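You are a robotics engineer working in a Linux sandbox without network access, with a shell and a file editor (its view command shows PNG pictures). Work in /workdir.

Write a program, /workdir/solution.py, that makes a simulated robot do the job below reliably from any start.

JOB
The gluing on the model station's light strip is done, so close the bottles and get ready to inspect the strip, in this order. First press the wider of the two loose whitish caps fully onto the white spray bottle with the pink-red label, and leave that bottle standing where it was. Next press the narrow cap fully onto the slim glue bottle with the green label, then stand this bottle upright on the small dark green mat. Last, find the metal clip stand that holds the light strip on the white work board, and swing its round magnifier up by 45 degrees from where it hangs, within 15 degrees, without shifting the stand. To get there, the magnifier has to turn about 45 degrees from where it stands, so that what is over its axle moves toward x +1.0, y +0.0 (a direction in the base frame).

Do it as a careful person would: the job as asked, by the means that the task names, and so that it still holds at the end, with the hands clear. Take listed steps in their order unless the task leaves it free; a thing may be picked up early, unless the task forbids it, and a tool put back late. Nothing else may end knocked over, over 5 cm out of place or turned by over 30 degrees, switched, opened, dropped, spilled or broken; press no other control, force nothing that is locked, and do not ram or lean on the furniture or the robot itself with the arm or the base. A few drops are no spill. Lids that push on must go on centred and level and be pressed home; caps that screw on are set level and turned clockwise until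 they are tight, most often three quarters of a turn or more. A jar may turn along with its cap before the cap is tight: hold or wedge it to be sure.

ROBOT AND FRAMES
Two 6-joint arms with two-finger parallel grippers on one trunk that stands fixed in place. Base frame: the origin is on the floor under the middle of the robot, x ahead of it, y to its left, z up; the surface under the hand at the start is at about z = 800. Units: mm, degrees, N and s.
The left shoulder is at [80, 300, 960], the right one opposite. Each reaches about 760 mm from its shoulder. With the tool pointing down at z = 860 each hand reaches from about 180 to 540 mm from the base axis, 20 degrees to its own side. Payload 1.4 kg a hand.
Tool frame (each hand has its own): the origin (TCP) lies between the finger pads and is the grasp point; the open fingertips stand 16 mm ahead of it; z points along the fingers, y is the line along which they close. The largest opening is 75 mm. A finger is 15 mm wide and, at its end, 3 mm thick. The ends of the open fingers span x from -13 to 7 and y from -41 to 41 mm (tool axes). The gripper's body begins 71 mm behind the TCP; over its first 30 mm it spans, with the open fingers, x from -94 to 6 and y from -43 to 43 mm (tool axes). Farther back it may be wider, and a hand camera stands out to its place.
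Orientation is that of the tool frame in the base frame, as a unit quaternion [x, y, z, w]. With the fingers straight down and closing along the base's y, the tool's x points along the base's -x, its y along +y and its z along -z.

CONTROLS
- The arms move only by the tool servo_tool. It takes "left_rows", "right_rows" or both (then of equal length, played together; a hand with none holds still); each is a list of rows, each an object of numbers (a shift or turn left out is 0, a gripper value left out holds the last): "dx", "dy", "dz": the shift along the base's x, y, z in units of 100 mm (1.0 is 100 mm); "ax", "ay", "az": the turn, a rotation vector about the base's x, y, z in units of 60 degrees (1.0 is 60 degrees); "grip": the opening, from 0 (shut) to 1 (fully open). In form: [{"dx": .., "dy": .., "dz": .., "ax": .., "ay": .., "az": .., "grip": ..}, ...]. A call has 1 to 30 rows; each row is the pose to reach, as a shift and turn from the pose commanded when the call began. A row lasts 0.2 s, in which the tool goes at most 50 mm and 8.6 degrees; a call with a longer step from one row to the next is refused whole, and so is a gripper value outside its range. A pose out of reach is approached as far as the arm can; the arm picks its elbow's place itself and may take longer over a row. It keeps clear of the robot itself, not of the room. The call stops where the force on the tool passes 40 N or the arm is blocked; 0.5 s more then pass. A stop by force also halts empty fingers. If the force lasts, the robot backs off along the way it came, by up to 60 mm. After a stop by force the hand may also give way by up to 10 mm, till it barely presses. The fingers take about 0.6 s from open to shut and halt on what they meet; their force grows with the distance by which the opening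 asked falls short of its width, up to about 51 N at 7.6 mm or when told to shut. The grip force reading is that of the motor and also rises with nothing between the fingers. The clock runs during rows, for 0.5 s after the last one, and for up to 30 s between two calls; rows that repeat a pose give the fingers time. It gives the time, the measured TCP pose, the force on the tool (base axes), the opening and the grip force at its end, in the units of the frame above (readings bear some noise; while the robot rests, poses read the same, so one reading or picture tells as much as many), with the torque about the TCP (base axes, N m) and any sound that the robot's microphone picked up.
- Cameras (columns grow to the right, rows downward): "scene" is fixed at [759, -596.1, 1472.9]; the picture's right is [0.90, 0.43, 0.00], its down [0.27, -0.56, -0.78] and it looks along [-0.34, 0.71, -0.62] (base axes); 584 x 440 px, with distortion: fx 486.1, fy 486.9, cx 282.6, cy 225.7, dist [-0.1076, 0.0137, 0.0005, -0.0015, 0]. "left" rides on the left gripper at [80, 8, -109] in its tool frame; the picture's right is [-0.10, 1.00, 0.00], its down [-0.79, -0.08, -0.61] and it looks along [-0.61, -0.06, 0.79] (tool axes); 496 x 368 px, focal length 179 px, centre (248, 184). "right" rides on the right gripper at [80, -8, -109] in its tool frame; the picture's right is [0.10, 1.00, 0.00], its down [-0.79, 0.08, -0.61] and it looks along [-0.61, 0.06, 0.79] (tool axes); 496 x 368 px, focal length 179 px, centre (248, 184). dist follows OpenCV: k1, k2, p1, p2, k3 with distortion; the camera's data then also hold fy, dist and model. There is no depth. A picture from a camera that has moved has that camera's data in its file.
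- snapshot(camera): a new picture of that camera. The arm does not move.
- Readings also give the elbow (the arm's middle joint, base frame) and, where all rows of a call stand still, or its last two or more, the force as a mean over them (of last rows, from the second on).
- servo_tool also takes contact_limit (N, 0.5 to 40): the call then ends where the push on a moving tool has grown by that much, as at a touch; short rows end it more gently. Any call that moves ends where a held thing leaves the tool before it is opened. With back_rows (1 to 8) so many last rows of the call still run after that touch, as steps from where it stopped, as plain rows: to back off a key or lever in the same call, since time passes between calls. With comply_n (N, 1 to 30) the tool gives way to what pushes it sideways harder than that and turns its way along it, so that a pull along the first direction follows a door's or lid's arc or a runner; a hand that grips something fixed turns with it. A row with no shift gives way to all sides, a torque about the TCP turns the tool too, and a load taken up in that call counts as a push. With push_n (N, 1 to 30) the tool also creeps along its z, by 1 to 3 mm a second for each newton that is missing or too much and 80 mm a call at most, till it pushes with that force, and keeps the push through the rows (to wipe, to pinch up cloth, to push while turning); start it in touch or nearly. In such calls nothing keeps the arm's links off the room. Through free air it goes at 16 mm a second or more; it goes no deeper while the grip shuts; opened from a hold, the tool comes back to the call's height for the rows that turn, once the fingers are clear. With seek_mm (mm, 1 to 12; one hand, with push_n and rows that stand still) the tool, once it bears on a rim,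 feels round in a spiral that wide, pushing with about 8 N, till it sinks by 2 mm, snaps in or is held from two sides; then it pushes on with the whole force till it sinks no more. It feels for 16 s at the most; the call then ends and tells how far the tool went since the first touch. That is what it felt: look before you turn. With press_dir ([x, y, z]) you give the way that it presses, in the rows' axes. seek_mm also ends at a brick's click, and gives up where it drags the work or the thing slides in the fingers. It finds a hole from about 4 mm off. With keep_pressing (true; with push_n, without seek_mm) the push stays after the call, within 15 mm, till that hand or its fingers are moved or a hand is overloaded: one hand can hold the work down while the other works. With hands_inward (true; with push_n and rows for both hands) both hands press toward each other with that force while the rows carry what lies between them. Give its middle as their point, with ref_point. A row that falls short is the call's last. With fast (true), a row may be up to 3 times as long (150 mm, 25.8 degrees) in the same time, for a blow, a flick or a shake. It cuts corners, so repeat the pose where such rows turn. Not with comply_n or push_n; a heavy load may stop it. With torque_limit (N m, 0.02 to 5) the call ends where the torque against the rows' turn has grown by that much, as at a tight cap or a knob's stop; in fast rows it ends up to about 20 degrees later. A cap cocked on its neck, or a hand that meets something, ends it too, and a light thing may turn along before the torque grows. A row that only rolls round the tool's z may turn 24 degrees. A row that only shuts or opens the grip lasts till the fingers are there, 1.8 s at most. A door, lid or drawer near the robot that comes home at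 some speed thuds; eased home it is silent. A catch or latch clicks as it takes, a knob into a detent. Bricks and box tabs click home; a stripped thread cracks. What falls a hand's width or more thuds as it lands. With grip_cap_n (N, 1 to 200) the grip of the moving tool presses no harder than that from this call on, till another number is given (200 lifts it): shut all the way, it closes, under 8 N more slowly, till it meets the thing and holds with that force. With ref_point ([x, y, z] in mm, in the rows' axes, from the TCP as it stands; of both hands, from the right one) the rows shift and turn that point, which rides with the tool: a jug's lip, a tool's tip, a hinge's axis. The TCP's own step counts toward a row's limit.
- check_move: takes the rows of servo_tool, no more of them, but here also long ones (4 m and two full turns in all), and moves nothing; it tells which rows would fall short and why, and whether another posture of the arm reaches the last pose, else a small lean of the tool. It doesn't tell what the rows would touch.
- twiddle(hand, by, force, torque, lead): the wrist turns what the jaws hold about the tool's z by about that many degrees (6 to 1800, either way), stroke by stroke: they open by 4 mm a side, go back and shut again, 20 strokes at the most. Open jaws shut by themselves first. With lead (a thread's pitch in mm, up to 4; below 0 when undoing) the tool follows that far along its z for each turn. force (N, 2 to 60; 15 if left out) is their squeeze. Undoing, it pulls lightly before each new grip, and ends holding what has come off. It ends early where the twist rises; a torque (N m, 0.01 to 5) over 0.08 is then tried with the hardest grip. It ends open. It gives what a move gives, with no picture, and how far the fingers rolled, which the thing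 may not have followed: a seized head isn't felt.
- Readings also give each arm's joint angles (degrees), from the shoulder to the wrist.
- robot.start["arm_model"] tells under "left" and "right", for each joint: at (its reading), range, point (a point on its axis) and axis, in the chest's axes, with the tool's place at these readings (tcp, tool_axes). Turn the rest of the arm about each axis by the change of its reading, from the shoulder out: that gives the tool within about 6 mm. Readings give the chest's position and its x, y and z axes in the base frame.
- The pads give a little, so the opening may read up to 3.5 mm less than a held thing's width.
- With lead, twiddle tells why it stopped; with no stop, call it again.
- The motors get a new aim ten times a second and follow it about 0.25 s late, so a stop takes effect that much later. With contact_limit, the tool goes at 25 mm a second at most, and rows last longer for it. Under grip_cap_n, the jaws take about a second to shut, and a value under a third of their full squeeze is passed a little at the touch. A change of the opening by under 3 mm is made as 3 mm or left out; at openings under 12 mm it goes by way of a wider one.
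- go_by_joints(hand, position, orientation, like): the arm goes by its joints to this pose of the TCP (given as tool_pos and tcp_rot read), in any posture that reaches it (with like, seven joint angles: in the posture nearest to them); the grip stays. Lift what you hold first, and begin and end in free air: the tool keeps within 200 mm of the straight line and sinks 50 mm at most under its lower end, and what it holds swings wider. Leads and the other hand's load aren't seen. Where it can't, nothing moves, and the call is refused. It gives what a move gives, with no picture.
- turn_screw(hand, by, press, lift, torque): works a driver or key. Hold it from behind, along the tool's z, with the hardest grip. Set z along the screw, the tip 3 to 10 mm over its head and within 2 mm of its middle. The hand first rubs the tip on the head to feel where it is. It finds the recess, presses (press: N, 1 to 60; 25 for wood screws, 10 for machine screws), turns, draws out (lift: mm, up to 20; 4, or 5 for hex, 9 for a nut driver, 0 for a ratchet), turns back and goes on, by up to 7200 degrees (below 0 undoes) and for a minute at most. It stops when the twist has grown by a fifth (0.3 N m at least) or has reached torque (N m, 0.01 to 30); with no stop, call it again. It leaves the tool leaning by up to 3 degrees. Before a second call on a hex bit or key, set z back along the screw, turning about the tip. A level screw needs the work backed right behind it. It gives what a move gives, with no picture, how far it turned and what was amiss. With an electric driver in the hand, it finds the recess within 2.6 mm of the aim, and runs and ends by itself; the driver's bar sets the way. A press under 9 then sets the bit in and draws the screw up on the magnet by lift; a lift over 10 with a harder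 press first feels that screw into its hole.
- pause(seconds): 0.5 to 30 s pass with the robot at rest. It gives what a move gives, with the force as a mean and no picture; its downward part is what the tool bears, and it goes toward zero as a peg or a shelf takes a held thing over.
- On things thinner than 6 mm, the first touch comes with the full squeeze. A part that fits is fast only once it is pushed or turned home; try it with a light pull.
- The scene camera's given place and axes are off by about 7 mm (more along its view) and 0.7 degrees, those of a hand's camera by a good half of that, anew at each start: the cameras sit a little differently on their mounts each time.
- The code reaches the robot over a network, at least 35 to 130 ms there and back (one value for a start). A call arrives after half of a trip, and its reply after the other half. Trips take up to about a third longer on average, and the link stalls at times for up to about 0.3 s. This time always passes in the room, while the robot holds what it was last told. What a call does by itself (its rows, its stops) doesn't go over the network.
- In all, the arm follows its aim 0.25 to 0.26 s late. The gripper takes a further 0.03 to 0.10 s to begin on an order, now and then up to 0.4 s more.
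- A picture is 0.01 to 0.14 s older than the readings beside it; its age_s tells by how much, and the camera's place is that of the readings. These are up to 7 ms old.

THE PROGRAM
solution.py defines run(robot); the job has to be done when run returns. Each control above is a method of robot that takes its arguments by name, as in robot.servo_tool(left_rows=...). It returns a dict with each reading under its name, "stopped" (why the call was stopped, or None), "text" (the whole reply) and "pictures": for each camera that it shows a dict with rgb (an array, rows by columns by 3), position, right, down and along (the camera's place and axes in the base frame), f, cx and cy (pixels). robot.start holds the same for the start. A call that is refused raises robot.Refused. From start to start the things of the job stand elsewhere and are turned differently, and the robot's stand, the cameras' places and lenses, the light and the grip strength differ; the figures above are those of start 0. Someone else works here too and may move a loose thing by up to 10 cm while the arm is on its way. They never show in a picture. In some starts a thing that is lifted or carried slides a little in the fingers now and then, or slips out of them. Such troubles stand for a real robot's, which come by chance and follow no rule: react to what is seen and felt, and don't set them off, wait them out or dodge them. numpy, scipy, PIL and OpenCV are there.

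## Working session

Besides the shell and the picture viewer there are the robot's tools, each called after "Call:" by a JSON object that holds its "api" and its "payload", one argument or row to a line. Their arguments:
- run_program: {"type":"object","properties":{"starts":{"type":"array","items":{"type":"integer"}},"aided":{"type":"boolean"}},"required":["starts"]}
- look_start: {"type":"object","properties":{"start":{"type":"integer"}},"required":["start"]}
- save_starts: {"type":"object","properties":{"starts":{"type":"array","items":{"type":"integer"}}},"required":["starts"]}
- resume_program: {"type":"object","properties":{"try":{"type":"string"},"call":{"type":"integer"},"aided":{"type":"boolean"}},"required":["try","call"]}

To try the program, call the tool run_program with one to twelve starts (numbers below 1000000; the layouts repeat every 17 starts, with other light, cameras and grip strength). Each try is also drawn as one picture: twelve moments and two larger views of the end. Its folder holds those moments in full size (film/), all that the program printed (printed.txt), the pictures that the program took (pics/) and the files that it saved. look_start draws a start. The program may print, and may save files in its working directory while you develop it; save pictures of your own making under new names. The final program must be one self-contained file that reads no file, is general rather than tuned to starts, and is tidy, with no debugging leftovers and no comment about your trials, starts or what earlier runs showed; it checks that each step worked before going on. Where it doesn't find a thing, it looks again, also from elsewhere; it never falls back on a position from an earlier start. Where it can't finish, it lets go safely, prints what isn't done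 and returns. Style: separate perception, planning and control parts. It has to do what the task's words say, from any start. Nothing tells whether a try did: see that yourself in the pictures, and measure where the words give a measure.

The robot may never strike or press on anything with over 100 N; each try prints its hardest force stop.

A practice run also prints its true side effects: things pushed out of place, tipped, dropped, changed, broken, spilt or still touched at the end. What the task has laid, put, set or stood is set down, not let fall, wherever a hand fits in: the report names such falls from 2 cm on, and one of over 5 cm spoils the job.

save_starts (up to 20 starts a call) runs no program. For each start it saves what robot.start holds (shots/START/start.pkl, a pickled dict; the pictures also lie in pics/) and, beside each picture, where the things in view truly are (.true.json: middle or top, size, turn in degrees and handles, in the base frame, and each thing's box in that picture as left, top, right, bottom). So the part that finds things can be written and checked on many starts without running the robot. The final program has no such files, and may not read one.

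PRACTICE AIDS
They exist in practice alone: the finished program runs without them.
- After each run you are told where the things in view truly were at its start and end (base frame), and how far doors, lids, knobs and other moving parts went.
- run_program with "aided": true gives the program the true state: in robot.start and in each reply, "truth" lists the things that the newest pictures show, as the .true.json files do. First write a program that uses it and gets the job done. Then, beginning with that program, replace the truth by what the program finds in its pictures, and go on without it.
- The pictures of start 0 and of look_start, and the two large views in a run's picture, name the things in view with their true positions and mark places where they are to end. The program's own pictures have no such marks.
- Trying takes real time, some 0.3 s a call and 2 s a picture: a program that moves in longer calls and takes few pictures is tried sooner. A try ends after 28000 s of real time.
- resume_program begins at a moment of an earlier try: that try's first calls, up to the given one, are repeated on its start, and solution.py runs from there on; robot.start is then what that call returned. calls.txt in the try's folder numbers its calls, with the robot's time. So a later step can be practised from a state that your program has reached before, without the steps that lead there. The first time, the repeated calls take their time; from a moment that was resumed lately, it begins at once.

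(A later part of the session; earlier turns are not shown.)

```bash
cd /workdir && cat src/22_fit.py src/24_finger.py src/26_bench.py
```

```text
def find_edges(view, image, pixels, normals, reach):
    """Along each normal, the offset to the steepest fall of the image near the pixel, and that fall."""
    steps = np.arange(-reach - 1, reach + 1.01, 0.25)
    lines = pixels[:, None] + steps[:, None] * normals[:, None]
    sideways = (normals @ [[0, 1], [-1, 0]])[:, None]
    profile = sum(sample(image, lines + k * sideways) for k in (-0.7, 0, 0.7)) / 3
    fall = profile[:, :-4] - profile[:, 4:]
    left, middle, right, steps = fall[:, :-2], fall[:, 1:-1], fall[:, 2:], steps[3:-3]
    merit = np.where((middle >= left) & (middle > right), middle * np.exp(-0.5 * (steps / reach) ** 2), -1)
    best = (np.arange(len(pixels)), merit.argmax(1))
    offset = steps[best[1]] + 0.125 * (left - right)[best] / np.minimum((left - 2 * middle + right)[best], -1e-6)
    found = (merit[best] > 0) & view.sees(pixels)
    return np.where(found, offset, 0), np.where(found, middle[best], 0)


def shift_jacobian(view, points, normals):
    """Pixels moved along the normals for each millimetre that the points shift."""
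    moved = view.project(points[:, None] + 1e-3 * np.eye(3)) - view.project(points)[:, None]
    return (moved * normals[:, None]).sum(-1) / 1e-3


def robust_step(jacobian, offsets, strengths, reach, prior_sd, prior_step):
    """One outlier-proof least-squares step: the step, each edge's weight, and the covariance."""
    prior = (0.5 / np.asarray(prior_sd)) ** 2
    step = np.zeros(jacobian.shape[1])
    for width in (reach, reach / 2, reach / 3, reach / 3, reach / 3):
        misfit = (offsets - jacobian @ step) / max(0.6, width)
        weights = np.clip((strengths - 2.5) / 6, 0, 1) / (1 + misfit ** 2) ** 2
        information = jacobian.T @ (jacobian * weights[:, None]) + np.diag(prior)
        step = np.linalg.solve(information, jacobian.T @ (weights * offsets) + prior * prior_step)
    return step, weights, 0.25 * np.linalg.inv(information)


def best_shift(view, slope, points, normals, shifts):
    """The shift of an outline that lays it best on falling edges, and its score."""
    scores = []
    for batch in np.array_split(shifts, 1 + len(shifts) // 2000):
        values, visible = view.lookup(slope, view.project(points + batch[:, None]))
        scores.append(-((values * normals).sum(-1) * visible).sum(1) / np.maximum(visible.sum(1), 0.6 * len(points)))
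    scores = np.concatenate(scores)
    return shifts[scores.argmax()], float(scores.max())


def search_grid(view, centre, reach):
    """Shifts up to reach: a pixel and a half apart across the line of sight, four percent apart along it."""
    sight = centre - view.position
    across = unit(np.cross(sight, view.rotation[:, 1]))
    ticks = span(reach, 1.5 * view.scale_at(centre))
    axes = [across, unit(np.cross(across, sight)), unit(sight)]
    return lattice(ticks, ticks, span(reach, 0.04 * length(sight))) @ axes


def coarse_outline(view, body):
    step = max(1.5 * view.scale_at(body.middle), body.shape.height / 20)
    points, normals = body.shape.outline(body.foot, body.axis, view.position, step)
    return points, view.flatten(normals)


def fit_body(view, guess, search=0.0, tilt_sd=2.0, shift_sd=(30.0, 30.0, 30.0)):
    """Fit a pale body's outline to a picture, starting within search mm of it."""
    shape, middle, axis, swell = guess.shape, guess.middle, guess.axis, 0.0
    for reach in (search, search / 4) if search else ():
        outline = coarse_outline(view, Body(shape, middle - axis * shape.height / 2, axis))
        middle = middle + best_shift(view, view.slope, *outline, search_grid(view, middle, reach))[0]
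    for reach in (4, 3, 3, 2, 2, 1.5, 1.5):
        step = max(1.5 * view.scale_at(middle), shape.height / 150)
        points, normals = shape.outline(middle - axis * shape.height / 2, axis, view.position, step)
        normals = view.flatten(normals)
        pixels = view.project(points) + swell * normals
        offsets, strengths = find_edges(view, view.pale, pixels, normals, reach)
        shifting = shift_jacobian(view, points, normals)
        jacobian = np.c_[shifting, np.radians(np.cross(points - middle, shifting)), np.ones(len(points))]
        prior_sd = np.r_[shift_sd, tilt_sd * np.ones(3), 0.15]
        back = np.r_[guess.middle - middle, np.degrees(np.cross(axis, guess.axis)), -swell]
        change, weights, covariance = robust_step(jacobian, offsets, strengths, reach, prior_sd, back)
        middle, axis, swell = middle + change[:3], turn(change[3:6]) @ axis, swell + change[6]
    visible = view.sees(pixels)
    quality = weights.sum() / max(visible.sum(), 0.4 * len(pixels))
    found = Body(shape, middle - axis * shape.height / 2, axis, quality, visible.mean(), covariance[3:5, 3:5])
    found.uv, found.w = pixels, weights  # DEV
    return found


def fit_base(view, known):
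    """Fit a standing bottle by its lower part, for a camera so low that the rest stands before the room's clutter."""
    view = view.copy()
    view.cover(np.vstack([known.point(height) + circle(known.shape.radius + 15, UP, 12) for height in (60, 130)]))
    return fit_body(view, known, search=12.0, tilt_sd=0.5)


def fit_held(view, held):
    """Fit a cap between the jaws, where it can only move in the pads' plane, to a view in tool axes; or None."""
    fits = (fit_body(view, held, search, tilt_sd=(0.5, 8.0, 0.5), shift_sd=(4.0, 0.3, 4.0)) for search in (0.0, 10.0))
    return next((fit for fit in fits if fit.quality > 0.58), None)


def scan_bench(view, shape, middle, reach, tile=50.0):
    """The best match of a standing shape in each tile of the bench around a point, best first."""
    matches = []
    for offset in lattice(span(reach[0] - tile / 2, tile), span(reach[1] - tile / 2, tile), [0.0]):
        body = Body(shape, level(middle) + offset + BENCH_HEIGHT * UP, UP)
        if view.depth(body.middle) > 60 and np.all(np.abs(view.project(body.middle) - view.centre) < 0.6 * view.size):
            ticks = span(tile / 2, max(1.1 * view.scale_at(body.middle), 1.3))
            shift, score = best_shift(view, view.slope, *coarse_outline(view, body), lattice(ticks, ticks, [0.0]))
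            matches.append(Body(shape, body.foot + shift, UP, score))
    return sorted(matches, key=lambda match: -match.quality)


def locate(views, shape, middle=BENCH_MIDDLE, reach=BENCH_REACH):
    """The place of a standing shape on which these pictures agree best, or None; and its match in each."""
    scans = [scan_bench(view, shape, middle, reach) for view in views]
    best, best_support = None, 0.05
    for candidate in [match for scan in scans for match in scan[:4]]:
        near = [next((match for match in scan if length(match.foot - candidate.foot) < 30), None) for scan in scans]
        support = sum(view.share_seen(match) * max(match.quality - 0.45, -0.15) / view.scale_at(match.middle)
                      for view, match in zip(views, near) if match)
        if 2 * support > best_support:
            best, best_support = near, 2 * support
    if best is None:
        return None, []
    matches = [match if match and match.quality > 0.4 else None for match in best]
    weights = [(match.quality - 0.4) / view.scale_at(match.middle) for view, match in zip(views, matches) if match]
    foot = np.average([match.foot for match in matches if match], 0, weights)
    return Body(shape, foot, UP, best_support), matches


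def refind(view, known, reach):
    """A body that stands within reach of its known place, measured anew; or None."""
    for match in scan_bench(view, known.shape, known.foot, (reach, reach))[:3]:
        if match.quality > 0.3:
            body = fit_body(view, match, search=12.0, tilt_sd=4.0 if known.shape.is_bottle else 1.0)
            if body.quality > 0.45 and body.seen > 0.4 and abs(body.foot[2] - BENCH_HEIGHT) < 35:
                return body
    return None


def find_any_bottle(view, shapes):
    """The bottle that a picture shows best, measured in full; or None."""
    matches = [match for shape in shapes if shape.is_bottle
               for match in scan_bench(view, shape, BENCH_MIDDLE, BENCH_REACH)[:1]]
    bottles = [fit_body(view, match, search=25.0, tilt_sd=4.0) for match in matches]
    bottles = [bottle for bottle in bottles if bottle.quality > 0.55 and bottle.seen > 0.7 and bottle.tilt < 10
               and abs(bottle.foot[2] - BENCH_HEIGHT) < 35]
    return min(bottles, key=lambda bottle: np.trace(bottle.tilt_covariance), default=None)


def mat_evidence(view, points):
    """For a grid of points: whether the picture is dark green there (1 or -1), and how it brightens along x and y."""
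    pixels = view.project(points)
    red, green, blue = np.moveaxis(cv2.medianBlur(sample(view.colour, pixels), 5), -1, 0)
    dark_green = np.where((green > 1.05 * red) & (green > 1.02 * blue) & (green < 75), 1.0, -1.0)
    slope = edge_slope(100 * np.log(np.clip(green, 0, 90) + 10))
    return (np.dstack([dark_green, slope[..., ::-1]]) * view.sees(pixels)[..., None]).astype(np.float32)


def find_mat(view, least_score, cell=4.0):
    """The small dark green mat, or None. It is darker than what lies before and beside it."""
    xs, ys = span(BENCH_REACH[0] + 120, cell), span(BENCH_REACH[1] + 80, cell)
    points = (BENCH_MIDDLE + lattice(xs, ys, [MAT_THICKNESS])).reshape(len(xs), len(ys), 3)
    evidence = mat_evidence(view, points)
    ticks = span(length(MAT_SIZE) / 2 + cell, cell)
    offsets = lattice(ticks, ticks, [0.0]).reshape(len(ticks), len(ticks), 3)
    best, best_score = None, least_score
    for yaw in range(-90, 90, 3):
        mat = Mat(np.zeros(3), heading(yaw + 90), heading(yaw))
        inside = np.clip(mat.margin(offsets) / cell + 0.5, 0, 1)
        outward = -np.dstack(np.gradient(inside)) * (offsets @ mat.across < MAT_SIZE[1] / 2 - 2 * cell)[..., None]
        kernel = np.dstack([inside / inside.sum(), outward / np.linalg.norm(outward, axis=-1).sum()])
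        scores = sum(cv2.filter2D(evidence[..., k], -1, kernel[..., k], borderType=0) for k in range(3))
        if scores.max() > best_score:
            best_score = scores.max()
            best = Mat(points[scores > best_score - 0.02].mean(0), mat.along, mat.across)
            best.score = best_score  # DEV
    return best


def line_field(view):
    """At each pixel, the doubled direction across lines and edges of either sign, scaled by how distinct they are."""
    tones = cv2.GaussianBlur(np.log(view.colour + 20), (0, 0), 0.6)
    gx, gy = cv2.Sobel(tones, cv2.CV_32F, 1, 0) / 8, cv2.Sobel(tones, cv2.CV_32F, 0, 1) / 8
    tensor = np.dstack([(gx * gx - gy * gy).mean(-1), (2 * gx * gy).mean(-1), (gx * gx + gy * gy).mean(-1)])
    tensor = cv2.GaussianBlur(tensor, (0, 0), 1.0)
    return tensor[..., :2] / (tensor[..., 2:] + 0.03 ** 2)


def ring_scores(view, field, middles, normal, count=48):
    """For each middle, how well lines in the picture follow the rim of the magnifier's lens."""
    rim = circle(LENS_RADIUS, normal, count) + 0.4 * RING_THICKNESS * normal
    scores = []
    for batch in np.array_split(middles, 1 + len(middles) // 5000):
        pixels = view.project(batch[:, None] + rim)
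        along = unit(np.roll(pixels, 1, 1) - np.roll(pixels, -1, 1))
        across = np.stack([along[..., 1] ** 2 - along[..., 0] ** 2, -2 * along[..., 0] * along[..., 1]], -1)
        visible = view.sees(pixels)
        agreement = (sample(field, pixels) * across).sum(-1) * visible
        scores.append(agreement.sum(1) / np.maximum(visible.sum(1), 0.8 * count))
    return np.concatenate(scores)


def fit_ring(view, guess, search):
    """The magnifier near a guess, at the same angle, and its score."""
    field = line_field(view)
    middles = guess.middle + search_grid(view, guess.middle, search)
    middle = middles[ring_scores(view, field, middles, guess.normal).argmax()]
    middles = middle + search_grid(view, middle, 20 * view.scale_at(middle)) / 4
    scores = ring_scores(view, field, middles, guess.normal, 96)
    weights = np.maximum(scores - 0.9 * scores.max(), 0) + 1e-9
    return Magnifier(guess.hinge + weights @ middles / weights.sum() - guess.middle, guess.angle), float(scores.max())


def find_magnifier(views, around, reach=(150.0, 180.0), cell=3.0):
    """The place of the hanging magnifier near a point on which these pictures agree best, and its score."""
    ticks = span(reach[0], cell), span(reach[1], cell), RING_HEIGHT + span(20, 5.0)
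    middles, total = level(around) + lattice(*ticks), 0.0
    for view in views:
        scores = ring_scores(view, line_field(view), middles, RING_NORMAL, 32) * (view.depth(middles) > 120)
        total = total + maximum_filter(scores.reshape([len(tick) for tick in ticks]), (3, 3, 1))
    guess = Magnifier(middles[total.argmax()] - RING_ARM)
    fits = [fit_ring(view, guess, 8.0) for view in views]
    return Magnifier(np.mean([ring.hinge for ring, _ in fits], 0)), float(np.mean([score for _, score in fits]))


def measure_swing(view, hinge):
    """The magnifier at the angle about a known hinge that matches a picture best, and its score."""
    field, matches = line_field(view), []
    for angle in np.arange(-6.0, 80.0, 2.0):
        ring = Magnifier(hinge, angle)
        outward = unit(ring.middle - hinge)
        axes = [outward, HINGE_AXIS, np.cross(HINGE_AXIS, outward)]
        middles = ring.middle + lattice(span(7.5, 1.5), span(7.5, 1.5), [-1.2, 0, 1.2]) @ axes
        matches.append((ring, float(ring_scores(view, field, middles, ring.normal).max())))
    return max(matches, key=lambda match: match[1])


def measure_stand_shift(before, after, ring):
    """How far the stand's dark foot has slid between two views from one place, the first of which shows this ring."""
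    before = before.copy()
    before.cover(ring.middle + circle(RING_RADIUS + 4, ring.normal, 16))
    points = ring.hinge + STAND_FOOT + lattice(span(32, 2.0), span(36, 2.0), [0.0])
    points = points[before.sees(before.project(points))]

    def pattern(view, shifts):
        tones = sample(np.log(view.colour.mean(-1) + 20), view.project(points + shifts[:, None]))
        return unit(tones - tones.mean(1, keepdims=True))

    shifts = lattice(span(36, 1.0), span(36, 1.0), [0.0])
    scores = pattern(after, shifts) @ pattern(before, np.zeros((1, 3)))[0]
    return shifts[scores.argmax()], float(scores.max())


# A finger's two edges as its own camera sees them, in tool axes; y counts outward from the pad.
FINGER_FRONT = np.array([(6.7, 2.3, 15), (6.7, 3.9, 9), (6.5, 6.5, -2.5), (6.4, 7.8, -9), (6.6, 9.5, -15.3),
                         (6.5, 13.7, -24.7), (6.2, 17.5, -32.8), (6.3, 23.5, -47.8), (6.3, 27, -62)])
FINGER_BACK = np.array([(2.7, 0, 16.1), (-5.5, 0, 15), (-11.6, 0.1, 9.2), (-20, 0.4, 0.7), (-27.8, 0.9, -8.1),
                        (-32, 0.9, -14.7), (-60, 1, -62)])


def finger_edge(edge, side, opening):
    return (edge + [0, opening / 2, 0]) * [1, side, 1]


def finger_outline(eye, opening):
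    """Points along the ends of both fingers' edges and their outward normals, in tool axes."""
    points, normals = [], []
    for side in (-1, 1):
        for edge, outward in ((FINGER_FRONT[:-2], side), (FINGER_BACK[:-1], -side)):
            corners = finger_edge(edge, side, opening)
            for a, b in zip(corners, corners[1:]):
                normal = unit(np.cross(b - a, a - eye))
                count = int(length(np.cross(b - a, unit(a - eye))))
                points += [a + (b - a) * (k + 0.5) / count for k in range(count)]
                normals += [normal * np.sign(normal[1] * outward)] * count
    return np.array(points), np.array(normals)


def camera_mount_error(view, tcp, rotation, opening):
    """How far a hand's camera sits from its stated place (tool axes), by the open fingers; and the fit's quality."""
    dark = cv2.GaussianBlur(0.5 * view.colour[..., 2] - view.colour[..., 0], (0, 0), 0.6)
    points, normals = finger_outline((view.position - tcp) @ rotation, opening)
    points, normals = tcp + points @ rotation.T, view.flatten(normals @ rotation.T)
    shift = best_shift(view, edge_slope(dark), points, normals, search_grid(view, tcp, 18.0))[0]
    swell, roll = 0.0, 0.0
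    sight = unit(tcp - view.position)
    for reach in (4, 3, 2, 2, 1.5, 1.5):
        moved = tcp + shift + (points - tcp) @ turn(roll * sight).T
        offsets, strengths = find_edges(view, dark, view.project(moved) + swell * normals, normals, reach)
        shifting = shift_jacobian(view, moved, normals)
        jacobian = np.c_[shifting, np.radians(np.cross(moved - tcp - shift, shifting)) @ sight, np.ones(len(points))]
        back = -np.r_[shift, roll, swell]
        change, weights, _ = robust_step(jacobian, offsets, strengths, reach, [10, 10, 10, 0.4, 0.2], back)
        shift, roll, swell = shift + change[:3], roll + change[3], swell + change[4]
    return -shift @ rotation, weights.mean()


def cover_gripper(view, tcp, rotation, opening):
    """Mask what a gripper's fingers and body hide from its own camera."""
    for side in (-1, 1):
        finger = np.vstack([finger_edge(FINGER_FRONT, side, opening), finger_edge(FINGER_BACK, side, opening)[::-1]])
        view.cover(tcp + finger @ rotation.T, convex=False)
    for half_width, near, far in ((27 + opening / 2, -54, -74), (50, -60, -140)):
        view.cover(tcp + lattice([7], [-half_width, half_width], [near, far]) @ rotation.T)


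class Bench:
    """What has been seen on the bench so far."""

    def __init__(self):
        self.shapes = [SPRAY.bottle, GLUE.bottle, SPRAY.cap, GLUE.cap]  # all that stands loose, the larger first
        self.bodies = {}
        self.mat = None
        self.magnifier = None

    def put(self, body):
        self.shapes = sorted([shape for shape in self.shapes if shape.name != body.name] + [body.shape],
                             key=lambda shape: -shape.height)
        self.bodies[body.name] = body

    def take(self, name):
        self.shapes = [shape for shape in self.shapes if shape.name != name]
        self.bodies.pop(name, None)

    def locate_all(self, views):
        """Place everything by what these pictures agree on. Returns the names of the things not found."""
        views, missing = [view.copy() for view in views], set()
        for shape in self.shapes:
            body, matches = locate(views, shape)
            if body is None:
                missing.add(shape.name)
                continue
            self.bodies[shape.name] = body
            for view, match in zip(views, matches):
                view.cover_body(match or body, 2.0)
        return missing

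    def refresh(self, view):
        """Measure anew all that stands in plain view. Returns the names of the things found."""
        view, found = view.copy(), set()
        for shape in self.shapes:
            known = self.bodies.get(shape.name)
            if known is None:
                continue
            if view.share_seen(known) > 0.5 and view.depth(known.middle) < 420:
                body = refind(view, known, 25.0) or refind(view, known, 125.0)
                if body is not None:
                    self.bodies[shape.name] = body
                    found.add(shape.name)
            view.cover_body(self.bodies[shape.name], 1.5)
        return found

    def cover_others(self, view, name):
        for body in self.bodies.values():
            if body.name != name:
                view.cover_body(body, 1.5)

    def obstacles(self, *ignored):
        """Upright cylinders that hold what is in the way: rows of x, y, top and radius."""
        rows = [np.r_[body.point(height), radius] for body in self.bodies.values() if body.name not in ignored
                for radius, height in body.shape.profile]
        if self.mat is not None:
            for setback, top in WORK_BOARD:
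                middle = self.mat.middle + self.mat.across * (MAT_SIZE[1] / 2 + setback + 5000)
                rows.append(np.r_[middle[:2], BENCH_HEIGHT + top, 5000])
        if self.magnifier is not None:
            rows.append(np.r_[self.magnifier.hinge + 20 * UP, 35])
            if "magnifier" not in ignored:
                rows.append(np.r_[self.magnifier.middle + RING_RADIUS * UP, RING_RADIUS + 2])
        return np.array(rows).reshape(-1, 4)
```

```bash
cd /workdir && cat src/30_plan.py
```

```text
# ======================================================================================================================
# Planning
# ======================================================================================================================

class Setback(Exception):
    """Something did not go as expected, so the step has to be begun anew."""


class Kinematics:
    """Forward and inverse kinematics of one arm in the base frame."""

    MOVING = [0, 1, 3, 4, 5, 6]

    def __init__(self, model, chest_position, chest_axes):
        to_base = np.array(chest_axes, float).T
        self.zero = np.array(model["at"], float)[self.MOVING]
        self.limits = np.array(model["range"], float)[self.MOVING]
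        self.points = np.array(model["point"], float)[self.MOVING] @ to_base.T + chest_position
        self.axes = unit(np.array(model["axis"], float)[self.MOVING] @ to_base.T)
        self.tcp = to_base @ np.array(model["tcp"], float) + chest_position
        self.tool = Rotation.from_matrix(to_base @ np.array(model["tool_axes"], float).T).as_matrix()

    def chain(self, joints):
        """Tool position and axes, and each joint's point and axis."""
        steps = turn(self.axes * (joints - self.zero)[:, None])
        rotation, shift, points, axes = np.eye(3), np.zeros(3), [], []
        for step, point, axis in zip(steps, self.points, self.axes):
            points.append(rotation @ point + shift)
            axes.append(rotation @ axis)
            rotation = rotation @ step
            shift = points[-1] - rotation @ point
        return rotation @ self.tcp + shift, rotation @ self.tool, np.array(points), np.array(axes)

    def forward(self, joints):
        return self.chain(joints)[:2]

    def slack(self, joints):
        """How much farther the arm could stretch."""
        shoulder, elbow, wrist = self.chain(joints)[2][1:4]
        return length(elbow - shoulder) + length(wrist - elbow) - length(wrist - shoulder)

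    def inverse(self, position, rotation, seed, margin, offsets=0.0):
        """Joint angles for a pose, this far inside their ranges; None if it is out of reach."""
        low, high = self.limits[:, 0] + margin, self.limits[:, 1] - margin
        low[2] += 3 * margin
        joints = np.array(seed, float)
        for _ in range(40):
            at, axes_now, points, axes = self.chain(joints + offsets)
            error = np.r_[position - at, 200 * np.radians(turn_of(rotation @ axes_now.T))]
            if length(error) < 0.02:
                return joints
            jacobian = np.vstack([np.cross(axes, at - points).T, 200 * axes.T])
            step = np.degrees(np.linalg.solve(jacobian.T @ jacobian + 25 * np.eye(6), jacobian.T @ error))
            moved = np.clip(joints + step * min(1.0, 20 / np.abs(step).max()), low, high)
            if np.abs(moved - joints).max() < 1e-3:
                break
            joints = moved
        return None


FULL_OPENING = 75.0
CAMERA_PLACE = np.array([80.0, 0.0, -109.0])
LOOKOUT_HEIGHT = BENCH_HEIGHT + 165.0  # the fingers pass well over the bottles
EASY_SLACK, LEAST_SLACK = 25.0, 6.0  # an arm that is nearly stretched out cannot make fine corrections
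EASY_REACH = 570.0
GRIP_LEAD = 4.0  # a cap's axis lies this far ahead of the tool's point, in the middle of the pads


def hand_spheres(opening, held=None):
    """Spheres that hold a hand, its camera and its load: rows of x, y, z and radius in tool axes."""
    rows = [(80, 0, -112, 24), (50, 0, -125, 14), (20, 0, -135, 14),
            (-44, 0, -115, 40), (-44, 0, -160, 42), (-90, 0, -166, 40)]
    rows += [(x, y, -82, 17) for x in (-79, -44, -9) for y in (-42, -14, 14, 42)]
    for z in (13, 6, -2, -10, -20, -30, -42, -54):
        back = np.interp(-z, -FINGER_BACK[1:, 2], FINGER_BACK[1:, 0])
        radius = max(2.5, np.interp(-z, -FINGER_FRONT[:, 2], FINGER_FRONT[:, 1]) / 2)
        rows += [(x, side * (opening / 2 + radius), z, radius)
                 for side in (-1, 1) for x in np.linspace(back + radius, 7 - radius, 3)]
    if held is not None:
        radius = held.shape.radius
        rows += [(*held.point(height), radius) for height in np.linspace(radius / 2, held.shape.height - radius / 2, 6)]
    return np.array(rows, float)


def placed_spheres(spheres, poses):
    return np.vstack([np.c_[position + spheres[:, :3] @ rotation.T, spheres[:, 3]] for position, rotation in poses])


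def clearance(spheres, obstacles):
    """The least gap between spheres and upright cylinders."""
    if not len(obstacles):
        return np.inf
    beside = np.linalg.norm(spheres[:, None, :2] - obstacles[:, :2], axis=-1) - obstacles[:, 3]
    above = spheres[:, None, 2] - obstacles[:, 2]
    return float((np.hypot(np.maximum(beside, 0), np.maximum(above, 0)) - spheres[:, 3:]).min())


def sight_clearance(pose, body, obstacles):
    """How far other things keep from the hand camera's line of sight through a body."""
    eye = pose[0] + pose[1] @ CAMERA_PLACE
    points = body.middle + np.arange(-150.0, 101.0, 10.0)[:, None] * unit(body.middle - eye)
    points = points[points[:, 2] > BENCH_HEIGHT]
    return clearance(np.c_[points, np.full(len(points), body.shape.radius)], obstacles[obstacles[:, 3] < 20])


def straight(start, goal, step):
    """Poses along the straight way from one pose to another, at most step mm and a quarter as many degrees apart."""
    swing = turn_of(goal[1] @ start[1].T)
    count = max(1, int(np.ceil(max(length(goal[0] - start[0]), 4 * length(swing)) / step)))
    shares = np.arange(1, count + 1) / count
    return [(start[0] + share * (goal[0] - start[0]), turn(share * swing) @ start[1]) for share in shares]


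def shifted(pose, shift):
    return pose[0] + shift, pose[1]


def plan_route(arm, goal, obstacles, step, wanted=25.0):
    """Poses that take a hand clear of everything to a goal: directly, else by way of a height or a side step."""
    start, spheres = arm.pose, hand_spheres(arm.opening, arm.held)
    at_ends = min(clearance(placed_spheres(spheres, [pose]), obstacles) for pose in (start, goal))
    aside = np.cross(UP, unit(level(goal[0] - start[0])))
    ways = [[goal]]
    for bend in (-180, -120, -60, 60, 120, 180):
        halfway = (start[0] + goal[0]) / 2 + bend * aside, turn(turn_of(goal[1] @ start[1].T) / 2) @ start[1]
        ways.append([halfway, goal])
    for height, back in lattice(BENCH_HEIGHT + np.array([80, 110, 140, 170, 200, 230]), [0, 40, 80, 130]):
        rises = [max(height - pose[0][2], 0) for pose in (start, goal)]
        ways.append([shifted(pose, rise * UP - min(back, 2 * rise) * heading(arm.bearing(pose[0])))
                     for pose, rise in zip((start, goal), rises)] + [goal])
    routes = []
    for way in ways:
        poses = [pose for leg in zip([start] + way, way) for pose in straight(*leg, step)]
        gaps = np.array([clearance(placed_spheres(spheres, [pose]), obstacles) for pose in poses])
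        from_ends = np.array([min(length(pose[0] - start[0]), length(pose[0] - goal[0])) for pose in poses])
        shortfall = np.maximum(np.minimum(wanted, at_ends + from_ends / 4) - gaps, 0).max()
        if gaps.min() > min(at_ends - 2, 3):
            climb = max(pose[0][2] for pose in poses) - max(start[0][2], goal[0][2])
            routes.append((len(poses) * step + 40 * shortfall + (1 if arm.held is None else 4) * max(climb, 0), poses))
    for _, poses in sorted(routes, key=lambda route: route[0]):
        if arm.trace(poses) is not None:
            return poses
    raise Setback(f"the {arm.name} hand has no clear way")


def plan_lookout(arm, point, distance=50.0, body=None, obstacles=None):
    """A pose over the bottles' height, short of a point, from which the camera sees it and the body there well."""
    options = []
    for swerve, back, pitch in lattice(span(60, 20), [0, 40, 80, 120, 160], [30, 35, 40]):
        yaw = arm.bearing(point) + swerve
        pose = level(point) - (distance + back) * heading(yaw) + LOOKOUT_HEIGHT * UP, tool_rotation(yaw, pitch)
        hidden = 0.0 if body is None else max(6 - sight_clearance(pose, body, obstacles), 0)
        options.append((0.4 * abs(swerve) + 0.15 * back + 0.1 * pitch + 3 * hidden, pose))
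    for _, pose in sorted(options, key=lambda option: option[0]):
        if arm.solve(*pose, margin=5.0) is not None:
            return pose
    raise Setback(f"the {arm.name} hand cannot get a view")


def opening_for(shape):
    return 2 * shape.radius + (22 if shape.radius > 10 else 16)


def grip_pose(foot, height, rotation):
    """The pose that has an upright thing in the middle of the pads, at this height over its foot."""
    return foot + height * UP - GRIP_LEAD * unit(level(rotation[:, 2])), rotation


def plan_stance(arm, body, height, pitch, opening, obstacles, rise, push=0.0):
    """The best way to turn a hand at this pitch for work on a body, coming down by rise: its cost and its rotation."""
    spheres, stances = hand_spheres(opening), []
    for swerve in range(-84, 85, 12):
        pose = grip_pose(body.foot, height, tool_rotation(arm.bearing(body.foot) + swerve, pitch))
        gap = clearance(placed_spheres(spheres, [shifted(pose, up * UP) for up in (0, rise / 2, rise)]), obstacles)
        cost = 0.2 * abs(swerve) + 1.5 * max(20 - gap, 0) + 0.7 * max(8 - sight_clearance(pose, body, obstacles), 0)
        if gap > 3:
            stances.append((cost, pose))
    best = np.inf, None
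    for cost, pose in sorted(stances, key=lambda stance: stance[0]):
        raised = arm.solve(*shifted(pose, rise * UP)) if cost < best[0] else None
        if raised is not None and arm.can_push(pose, push):
            slack = arm.kinematics.slack(raised)
            cost += 0.02 * max(length(level(pose[0] - arm.base)) - 450, 0) + 2 * max(EASY_SLACK - slack, 0)
            if slack > LEAST_SLACK and cost < best[0]:
                best = cost, pose[1]
    return best


def plan_cap_pick(arm, cap, closure, pitch, obstacles):
    return plan_stance(arm, cap, closure.grip_height, pitch, opening_for(cap.shape), obstacles, rise=28.0)


def plan_cap_press(arm, bottle, closure, pitch, obstacles):
    rise = closure.bottle.height - closure.seat + 15
    return plan_stance(arm, bottle, closure.seat + closure.grip_height, pitch, opening_for(closure.cap), obstacles,
                       rise=rise, push=PRESS_LIMIT)


def plan_capping(arms, closure, bench):
    """The arm and the pitch that suit both the cap and its bottle best."""
    cap, bottle = bench.bodies[closure.cap.name], bench.bodies[closure.bottle.name]
    options = [(abs(pitch - 30) * 1.5
                + plan_cap_pick(arm, cap, closure, pitch, bench.obstacles(cap.name))[0]
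                + plan_cap_press(arm, bottle, closure, pitch, bench.obstacles(cap.name, bottle.name))[0], arm, pitch)
               for arm in arms for pitch in (25, 30, 35, 40, 45)]
    cost, arm, pitch = min(options, key=lambda option: option[0])
    if cost == np.inf:
        raise Setback(f"no hand can bring the {cap.name} to its bottle")
    return arm, pitch


def ledge_error(arm, closure, foot):
    """How far a bottle stands from this foot along the line of sight, by the ledge on which the held cap rests."""
    rim = arm.load.foot
    excess = min((rim[2] - foot[2] - ledge for ledge in closure.ledges), key=abs, default=0.0)
    sight = rim - arm.eye
    return 0.85 * np.clip(excess, -4.0, 6.0) * sight / sight[2] if abs(excess) < 8 else np.zeros(3)


def plan_bottle_grip(arm, bottle, pitch, obstacles):
    return plan_stance(arm, bottle, CARRY_GRIP_HEIGHT, pitch, opening_for(bottle.shape), obstacles, rise=30.0)


def mat_spots(mat):
    """Places on the mat, each with a cost for lying off its middle."""
    return [(0.3 * abs(along) + 0.5 * abs(across), mat.middle + along * mat.along + across * mat.across)
            for along, across in lattice(span(40, 20), [-24, -12, 0])]


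def relay_spots(bottle, taker, bench):
    """Free places on the bare bench where the taker has a bottle in easy reach, each with a cost for the way there."""
    others = np.array([body.foot for body in bench.bodies.values() if body.name != bottle.name])
    feet = bottle.foot + lattice(span(210, 30), span(210, 30), [0.0])
    return [(0.2 * length(foot - bottle.foot), foot) for foot in feet
            if length(level(foot - taker.base)) < EASY_REACH and foot[0] > BENCH_MIDDLE[0] - 100
            and (foot - bench.mat.middle) @ bench.mat.across < -MAT_SIZE[1] / 2 - 70
            and np.linalg.norm(level(others - foot), axis=1).min() > 100]


def plan_spot(arm, shape, pitch, spots, obstacles):
    """The best of these spots for a bottle: its cost, the foot's place and the hand's rotation."""
    best = np.inf, None, None
    for spot_cost, foot in sorted(spots, key=lambda spot: spot[0])[:20]:
        if spot_cost < best[0]:
            cost, rotation = plan_bottle_grip(arm, Body(shape, foot, UP), pitch, obstacles)
            best = min(best, (cost + spot_cost, foot, rotation), key=lambda spot: spot[0])
    return best


def plan_carry(arms, bottle, spots, obstacles):
    """The cost, the arm and the pitch that suit both a bottle and one of these spots best."""
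    best = np.inf, None, None
    for pitch in (45, 50, 40, 55):
        for arm in arms:
            cost = abs(pitch - 45) + plan_bottle_grip(arm, bottle, pitch, obstacles)[0]
            if cost < best[0]:
                cost += plan_spot(arm, bottle.shape, pitch, spots, obstacles)[0]
                best = min(best, (cost, arm, pitch), key=lambda option: option[0])
    return best


def plan_ring_view(arm, point, distance, yaw):
    """A pose whose camera, just over the bottles' height, sees the magnifier at a slant, so that its rim is bold."""
    for back in distance + np.array([0, 30, 60, 90]):
        pose = level(point) - back * heading(yaw) + (LOOKOUT_HEIGHT + 15) * UP, tool_rotation(yaw, 55)
        if arm.solve(*pose, margin=5.0) is not None:
            return pose
    raise Setback(f"the {arm.name} hand cannot get a view")


def ring_grip_pose(ring, rotation, back=0.0):
    """The pose with the jaws across the magnifier, or this far short of it."""
    return ring.middle + rotation @ [3.0, 0.0, 2.0 - back], rotation


def plan_stroke(arm, pose, ring, goal):
    """Angles and poses that turn the gripped magnifier toward the goal, as far as the arm reaches."""
    stroke, pivot = [], ring.hinge + PIVOT_SHIFT
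    for angle in np.linspace(ring.angle, goal, 2 + int(abs(goal - ring.angle) / 4))[1:]:
        swung = turn(HINGE_AXIS * (angle - ring.angle))
        bear_down = BEAR_DOWN * min(abs(angle - ring.angle) / 12, 1) * UP
        turned = pivot + swung @ (pose[0] - pivot) - bear_down, swung @ pose[1]
        if arm.solve(*turned, margin=7.0) is None:
            break
        stroke.append((angle, turned))
    return stroke


def plan_ring_grip(arm, ring, goal, obstacles):
    """How to turn the hand for a grip on the magnifier: just flat enough to reach the goal, if there is room."""
    bench_height = ring.hinge[2] + RING_ARM[2] - RING_HEIGHT + BENCH_HEIGHT
    obstacles = np.vstack([obstacles[obstacles[:, 3] < 20], [0, 0, bench_height, 5000]])
    best, best_left = None, np.inf
    for pitch in range(56, 120, 2):
        pose = ring_grip_pose(ring, ring.swung @ tool_rotation(RING_YAW, pitch))
        if clearance(placed_spheres(hand_spheres(FULL_OPENING), [pose]), obstacles) > 14 and arm.solve(*pose) is not None:
            left = min((abs(goal - angle) for angle, _ in plan_stroke(arm, pose, ring, goal)), default=np.inf)
            if left < best_left:
                best, best_left = pose[1], left
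    if best is None:
        raise Setback("the magnifier is out of reach")
    return best
```

```bash
cd /workdir && cat src/40_arm.py tools/hooks.py tools/build.sh tools/sub.py tools/tr.sh
```

```text
# ======================================================================================================================
# Control
# ======================================================================================================================

class Arm:
    """One arm with its gripper and camera. Its poses are the readings, corrected by what its camera has shown."""

    FRICTION_LAG = np.array([0.2, 0.55, 0.45, 0.38, 0.25, 0.2])  # how far each joint stays behind its aim
    STIFFNESS = np.radians([80.0, 80.0, 80.0, 10.0, 10.0, 10.0]) * 1000  # N mm for each degree

    def __init__(self, robot, name):
        start = robot.start
        self.robot, self.name = robot, name
        self.kinematics = Kinematics(start["arm_model"][name], start["chest position"], start["chest axes"])
        self.base = self.kinematics.points[0]
        self.side = np.sign(self.base[1])
        self.offsets, self.offset_covariance = np.zeros(6), np.eye(3) * 3.0 ** 2
        self.held = None  # the body between the jaws, in tool axes
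        self.held_width = 0.0
        self.sounds = []
        self.read(start)
        self.aim, self.aim_known = self.joints, True
        self.entry = self.aim  # the aim with which the last travel ended
        view = View(start["pictures"][name])
        tcp, rotation = self.pose
        self.camera_position, self.camera_rotation = (view.position - tcp) @ rotation, rotation.T @ view.rotation
        self.camera_checked = False
        self.check_camera(view)

    def read(self, reply):
        rough = np.array(reply[f"{self.name}_joint angles"], float)[Kinematics.MOVING]
        rotation = Rotation.from_quat(reply[f"{self.name}_tcp_rot"]).as_matrix()
        exact = self.kinematics.inverse(np.array(reply[f"{self.name}_tool_pos"], float), rotation, rough, -5.0)
        self.joints = exact if exact is not None and np.abs(exact - rough).max() < 2 else rough
        self.opening = float(reply[f"{self.name}_gripper_width"])
        self.sounds += re.findall("snap|pop|thud", str(reply.get("heard", "")))

    @property
    def pose(self):
        return self.kinematics.forward(self.joints + self.offsets)

    @property
    def load(self):
        """The held body in the base frame."""
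        return self.held.placed(*self.pose)

    @property
    def eye(self):
        tcp, rotation = self.pose
        return tcp + rotation @ self.camera_position

    @property
    def load_lost(self):
        return self.held is not None and self.opening < self.held_width - 3.5

    def pose_for_load(self, foot, rotation):
        """The pose, turned about like this, in which the held body stands upright on that foot."""
        rotation = turn_onto(rotation @ self.held.axis, UP) @ rotation
        return foot - rotation @ self.held.foot, rotation

    def bearing(self, point):
        return yaw_of(point - self.base)

    def spheres(self):
        """Spheres that hold the whole arm."""
        points = self.kinematics.chain(self.joints + self.offsets)[2]
        links = np.vstack([np.linspace(a, b, 9) for a, b in zip(points[:4], points[1:5])])
        hand = placed_spheres(hand_spheres(self.opening, self.held), [self.pose])
        return np.vstack([np.c_[links, np.full(len(links), 50.0)], hand + [0, 0, 0, 8]])

    def solve(self, position, rotation, seed=None, margin=3.0):
        """The joint readings at which the tool truly has this pose, or None."""
        seed = np.r_[-self.bearing(position), self.kinematics.zero[1:]] if seed is None else seed
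        return self.kinematics.inverse(position, rotation, seed, margin, self.offsets)

    def trace(self, poses, margin=1.5):
        """The joint readings along a row of poses, or None if one is out of reach."""
        path = [self.joints]
        for pose in poses:
            path.append(self.solve(*pose, path[-1], margin))
            if path[-1] is None:
                return None
        return path[1:]

    def bend_for(self, joints, point, force):
        """How far ahead of these joints to aim so that the tool exerts this force at this point."""
        _, _, points, axes = self.kinematics.chain(joints + self.offsets)
        return np.cross(axes, point - points) @ force / self.STIFFNESS

    def can_push(self, pose, force):
        joints = self.solve(*pose)
        if joints is None:
            return False
        aim = joints + self.bend_for(joints, pose[0], -force * UP)
        return bool(np.all((aim > self.kinematics.limits[:, 0] + 1) & (aim < self.kinematics.limits[:, 1] - 1)))

    def mount(self, view):
        view.position, view.rotation = self.eye, self.pose[1] @ self.camera_rotation

    def check_camera(self, view):
        """Find the camera's true place on the hand from its view of the open fingers."""
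        error, quality = camera_mount_error(view, *self.pose, self.opening)
        if quality > 0.6:
            self.camera_position, self.camera_checked = self.camera_position + error, True
            self.mount(view)

    def look(self):
        """A new view from this hand's camera; if it holds something, also a check of where that sits in the jaws."""
        reply = self.robot.snapshot(camera=self.name)
        self.sounds += re.findall("snap|pop|thud", str(reply.get("heard", "")))
        view = View(reply["pictures"][self.name])
        self.mount(view)
        if not self.camera_checked and self.opening > 60 and self.held is None:
            self.check_camera(view)
        cover_gripper(view, *self.pose, self.opening)
        if self.held is not None:
            self.check_load(view)
            view.cover_body(self.load)
        return view

    def check_load(self, view):
        """Make sure that the load is still there. Note where a cap sits when first seen, and whenever it has slid."""
        if self.load_lost:
            raise Setback(f"the {self.held.name} has slipped out of the jaws")
        local, held = view.copy(), self.held
        local.position, local.rotation = self.camera_position, self.camera_rotation
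        found = None if held.shape.is_bottle else fit_held(local, held)
        if found is None:
            return
        shift, clear = found.middle - held.middle, found.quality > 0.7
        across_sight = length(np.cross(shift, unit(held.middle - self.camera_position)))
        if clear and not held.quality and across_sight < 1.0:
            self.held = Body(held.shape, held.foot + shift, held.axis, found.quality)
        elif across_sight >= 1.0 or clear and (length(shift) > 4.5 or angle_between(found.axis, held.axis) > 8):
            self.held = found

    def learn_plumb(self, view, bottle, doubt=0.3):
        """Correct the wrist's offsets, and the view, so that a standing bottle is upright. Returns that bottle."""
        seen = bottle.relative_to(*self.pose)
        axes = self.kinematics.chain(self.joints + self.offsets)[3][3:, :2].T
        spread = self.offset_covariance + np.eye(3) * 0.2 ** 2
        noise = 2 * bottle.tilt_covariance + np.eye(2) * doubt ** 2
        gain = spread @ axes.T @ np.linalg.inv(axes @ spread @ axes.T + noise)
        self.offsets[3:] += gain @ np.degrees(np.cross(bottle.axis, UP))[:2]
        self.offset_covariance = spread - gain @ axes @ spread
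        self.mount(view)
        return seen.placed(*self.pose)

    def play(self, aims, opening=None, **options):
        """Run through joint aims, a row each unless they lie too far apart."""
        dense = [self.aim]
        for aim in aims:
            (p0, r0), (p1, r1) = self.kinematics.forward(dense[-1]), self.kinematics.forward(aim)
            count = 1 + int(max(length(p1 - p0) / 45, length(turn_of(r1 @ r0.T)) / 7.5))
            dense += list(np.linspace(dense[-1], aim, count + 1)[1:])
        for first in range(1, len(dense), 30):
            origin, axes = self.kinematics.forward(self.aim)
            rows = []
            for aim in dense[first:first + 30]:
                position, rotation = self.kinematics.forward(aim)
                values = np.r_[(position - origin) / 100, turn_of(rotation @ axes.T) / 60]
                rows.append(dict(zip(("dx", "dy", "dz", "ax", "ay", "az"), values.tolist())))
                if opening is not None:
                    rows[-1]["grip"] = float(np.clip(opening / FULL_OPENING, 0, 1))
            try:
                reply = self.robot.servo_tool(**{f"{self.name}_rows": rows}, **options)
            except self.robot.Refused as refusal:
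                raise Setback(f"a move was refused: {refusal}") from refusal
            self.read(reply)
            self.aim = aim
            if reply["stopped"]:
                self.aim, self.aim_known = self.joints, False
                raise Setback(f"the {self.name} arm was stopped: {reply['stopped']}")

    def follow(self, poses, loaded=False):
        """Take the tool through these poses, aiming each joint ahead by its friction lag, or by all it lags now."""
        path = self.trace(poses, margin=0.5)
        if path is None:
            raise Setback(f"a pose is out of the {self.name} arm's reach")
        aims, lead = [], np.clip(self.aim - self.joints, -self.FRICTION_LAG, self.FRICTION_LAG)
        sag = np.clip(self.aim - self.joints - lead, -1.5, 1.5) if loaded else 0.0
        for before, joints in zip([self.joints] + path, path):
            lead = np.clip(lead + 6 * (joints - before), -self.FRICTION_LAG, self.FRICTION_LAG)
            aims.append(joints + lead + sag)
        self.play(aims)
        return lead

    def travel(self, goal, obstacles, step=28.0):
        """Go through free air to a pose, easing into it."""
        poses = plan_route(self, goal, obstacles, step)
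        lead = self.follow(poses[:-1] + straight(([self.pose] + poses)[-2], goal, step / 3))
        if not self.aim_known:
            self.aim, self.aim_known = self.joints + lead, True
        self.entry = self.aim

    def back_out(self):
        """Go back to where the last travel ended."""
        self.play(list(np.linspace(self.aim, self.entry, 7)[1:]))

    def slide(self, position, rotation=None, step=4.0):
        """Go slowly and straight to a pose close by."""
        start = self.pose
        self.follow(straight(start, (position, start[1] if rotation is None else rotation), step))

    def push(self, pose, lead, force):
        """Aim so that the held body is pressed down with this force while the tool has this pose."""
        joints = self.solve(*pose, self.joints, 0.5)
        if joints is None:
            raise Setback(f"the {self.name} arm cannot press there")
        aim = joints + lead + self.bend_for(joints, self.held.placed(*pose).foot, -force * UP)
        count = 1 + int(length(self.kinematics.forward(aim)[0] - self.kinematics.forward(self.aim)[0]) / 8)
        self.play(list(np.linspace(self.aim, aim, count + 1)[1:]) + [aim] * 3)

    def open_to(self, opening):
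        self.held = None
        self.play([self.aim] * 2, opening)

    def shut(self, force):
        self.play([self.aim] * 2, 0.0, grip_cap_n=force)


# ---------------- DEV hooks
import pickle, traceback, time as _time, sys as _sys
np.set_printoptions(precision=1,suppress=True,linewidth=220)
TN={'spray bottle':'glue activator bottle','glue bottle':'instant glue bottle','wide cap':'spray cap','narrow cap':'glue cap'}
class Logger:
    def __init__(s,robot):
        s._r=robot; s.start=robot.start; s.Refused=robot.Refused; s.log=[('start',robot.start)]; s.T={}; s.args=[None]; s.views=[]; s.ev=[]; s._t(robot.start); s.fresh=set()
    def _t(s,rep):
        if rep.get('truth') is not None: s.fresh={t['name'] for t in rep['truth']}
        for t in rep.get('truth') or []: s.T[t['name']]=t
    def __getattr__(s,n):
        f=getattr(s._r,n)
        def call(**kw):
            st=[fr.name for fr in traceback.extract_stack()[:-1] if fr.name not in('<lambda>','wrapped','call','play','follow')]
            tag='/'.join(st[st.index('do')+1:]) if 'do' in st else ''
            tag=tag.replace('attempt/','')
            rep=f(**kw); s._t(rep); s.log.append((f'{len(s.log)} {tag}',rep)); s.args.append((n,kw))
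            if rep.get('heard') or rep.get('stopped'): P('  !!',tag,'heard',rep.get('heard'),'stopped',rep.get('stopped'))
            return rep
        return call
    def true(s,n):
        t=s.T.get(TN.get(n,n))
        if t is None: return np.full(3,np.nan)
        return np.array([*t['centre'][:2],t['foot_top_z'][0]],float) if 'foot_top_z' in t else np.array(t['centre'])
    def save(s): pickle.dump(s.log,open('log.pkl','wb')); pickle.dump(s.args,open('args.pkl','wb')); pickle.dump(s.views,open('views.pkl','wb')); pickle.dump(s.ev,open('ev.pkl','wb'))
LG=None
_out=[]
def P(*a): _out.append(' '.join([str(len(LG.log)-1)]+[('%.2f'%x if isinstance(x,(float,np.floating)) else str(x)) for x in a]))
_print=print
def print(*a): P('PRINT',*a); _print(len(LG.log)-1,*a)
def hook(owner,name,after):
    f=getattr(owner,name) if not isinstance(owner,dict) else owner[name]
    def wrapped(*a,**k):
        r=f(*a,**k); after(r,*a,**k); return r
    if isinstance(owner,dict): owner[name]=wrapped
    else: setattr(owner,name,wrapped)
def B(b): return None if b is None else dict(name=b.name,foot=b.foot,axis=b.axis,q=b.quality,seen=b.seen,h=b.shape.height)
def tstate(n):
    t=LG.T.get(TN.get(n,n),{}); return (t.get('centre'),t.get('tilt'))
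def _look(v,a):
    LG.views.append(dict(call=len(LG.log)-1,tag=LG.log[-1][0],arm=a.name,position=v.position,rotation=v.rotation,pose=a.pose,opening=a.opening,held=B(a.held),hidden=np.packbits(v.hidden),T=dict(LG.T),bodies={k:B(b) for k,b in JOB.bench.bodies.items()},joints=a.joints,offsets=a.offsets.copy()))
hook(Arm,'look',_look)
hook(Job,'scene_view',lambda v,j:LG.views.append(dict(call=len(LG.log)-1,tag=LG.log[-1][0],arm='scene',position=v.position,rotation=v.rotation,hidden=np.packbits(v.hidden),T=dict(LG.T))))
hook(Arm,'learn_plumb',lambda r,a,v,b,**k:P('   plumb',a.name,b.name,'tilt',np.degrees(b.axis[:2]),'off',a.offsets[3:]))
def _fit(r,v,g,*a,**k):
    if length(g.foot)<200: return P('   inhand',r.name,'moved',r.middle-g.middle,'turn %.0f q %.2f'%(angle_between(r.axis,g.axis),r.quality))
    P('   fit',r.name,r.foot,'err',r.foot-LG.true(r.name),'moved',r.foot-g.foot,'tilt %.1f q %.2f seen %.2f'%(r.tilt,r.quality,r.seen),'d %.0f'%v.depth(r.middle),LG.log[-1][0].split(' ')[-1])
    LG.ev.append(('fit',len(LG.log)-1,B(r),k))
hook(globals(),'fit_body',_fit)
hook(Bench,'locate_all',lambda r,b,v:[P('located',n,x.foot,'err',x.foot-LG.true(n),'support',x.quality) for n,x in b.bodies.items()]+[P('missing',r)])
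hook(globals(),'find_mat',lambda r,v,*a,**k:P('mat',r and (round(float(r.score),2),r.middle,r.middle-LG.true('small craft mat'),yaw_of(r.across))))
hook(globals(),'fit_ring',lambda r,v,g,s:P('   ring',r[0].middle,'err',r[0].middle-LG.true('magnifier'),'score',r[1]))
hook(globals(),'find_magnifier',lambda r,*a:P('found ring err',r[0].middle-LG.true('magnifier'),'score',r[1]))
hook(globals(),'measure_swing',lambda r,v,h:P('swing',r[0].angle,r[1],'true',LG.T['magnifier']['now'] if 'magnifier' in LG.T else None))
hook(globals(),'plan_capping',lambda r,*a:P('plan capping',r[0].name,r[1]))
hook(globals(),'plan_carry',lambda r,*a:P('plan carry',r[0],r[1] and r[1].name,r[2]))
def _push(r,a,pose,lead,f):
    n=a.held.name; b={'wide cap':'spray bottle','narrow cap':'glue bottle'}[n]; u=unit(level(pose[1][:,2])); F=np.array([u,np.cross(UP,u),UP])
    P('   push',f,'at',F@(a.load.foot-JOB.bench.bodies[b].point(98 if n=='wide cap' else 77)),'w',a.opening,'F',np.array(LG.log[-1][1].get(a.name+'_mean force',[0,0,0])),tstate(n),tstate(b))
hook(Arm,'push',_push)
def _meas(r,j,a,name,*x,**k):
    if a.held is not None and a.held.name in('wide cap','narrow cap') and LG.T:
        u=unit(level(a.pose[1][:,2])); F=np.array([u,np.cross(UP,u),UP]); H={'wide cap':28,'narrow cap':22.6}[a.held.name]
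        c=np.array(LG.T[TN[a.held.name]]['centre']); b=np.array(LG.T[TN[name]]['centre'])*[1,1,0]+[0,0,800]
        e=F@((a.load.point(H/2)-r.foot)-(c-b)); P('ALIGN',a.held.name,'est-true',e,'est',F@(a.load.foot-r.point(r.shape.height)),'held',a.held.foot); LG.ev.append(('align',len(LG.log)-1,a.held.name,e,F,c-b))
hook(Job,'measure',_meas)
hook(globals(),'ledge_error',lambda r,a,c,f:P('LEDGE',r,a.load.foot-f))
hook(Job,'lower_cap',lambda r,j,a,c,ro,ah:P('LOWER',c.cap.name,r))
hook(Job,'press',lambda r,j,a,c:P('PRESS',a.held.name,r,a.sounds,a.load.foot-c))
hook(Arm,'shut',lambda r,a,f:P('shut',a.name,'w',a.opening,'f',LG.log[-1][1][a.name+'_finger_force']))
def _slide(r,a,p,rot=None,**k):
    P('   slide',a.name,'miss',a.pose[0]-p,*((a.held.name,a.load.foot,'w',a.opening,tstate(a.held.name)) if a.held is not None else ()))
hook(Arm,'slide',_slide)
hook(Arm,'travel',lambda r,a,g,*x:P('go',a.name,g[0],'yaw %.0f pitch %.0f'%(yaw_of(g[1][:,2]),angle_between(g[1][:,2],-UP)),'miss',a.pose[0]-g[0],'rows',len(LG.args[-1][1][a.name+'_rows']),'t',LG.log[-1][1].get('time')))
def _follow(r,a,poses,**k):
    if 'swing' in LG.log[-1][0] and 'magnifier' in LG.T:
        s=LG.T.get('helping-hands stand',{}); c=np.array(s.get('centre',[0,0,0])); _follow.c=getattr(_follow,'c',c) if s else c
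        P('   follow','miss',a.pose[0]-poses[-1][0],'w',a.opening,'ring',LG.T['magnifier']['now'],'stand',c-_follow.c,s.get('yaw'),s.get('tilt'),'pz',LG.T['magnifier']['pivot'][2]-881,'rot',turn_of(a.pose[1]@poses[-1][1].T))
        if not s: del _follow.c
hook(Arm,'follow',_follow)
JOB=None
def run(robot):
    global LG,JOB
    LG=Logger(robot); t0=_time.process_time()
    try:
        JOB=Job(LG); JOB.do()
    except Exception:
        print(traceback.format_exc()[-1500:])
    finally:
        P('cpu',_time.process_time()-t0,'time',LG.log[-1][1].get('time'))
        LG.save(); open('trace.txt','w').write('\n'.join(_out)+'\n')
#!/bin/bash
cd /workdir
if [ "$1" = final ]; then cat src/*.py | grep -v '# DEV' > solution.py; else cat src/*.py tools/hooks.py $1 > solution.py; fi
python -c "import ast;ast.parse(open('/workdir/solution.py').read())" && wc -l solution.py
def sub(p,*pairs):
    p='/workdir/'+(p if '/' in p else 'src/'+p); s=open(p).read()
    for a,b in zip(pairs[::2],pairs[1::2]):
        assert s.count(a)==1,(p,a,s.count(a)); s=s.replace(a,b)
    open(p,'w').write(s)
#!/bin/bash
# usage: tr.sh run from to [regex]
f=$(ls -d /workdir/runs/$1*|head -1)/trace.txt
awk -v a=${2:-0} -v b=${3:-9999} '$1>=a && $1<=b' $f | grep -E "${4:-.}" | sed -E 's/  */ /g; s/\[ /[/g; s/\.0([],])/\1/g; s/ (close|survey|stand_on_mat|find_station|raise_magnifier)\/[a-z_\/]*$//' | cut -c1-170 | head -${5:-90}
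```

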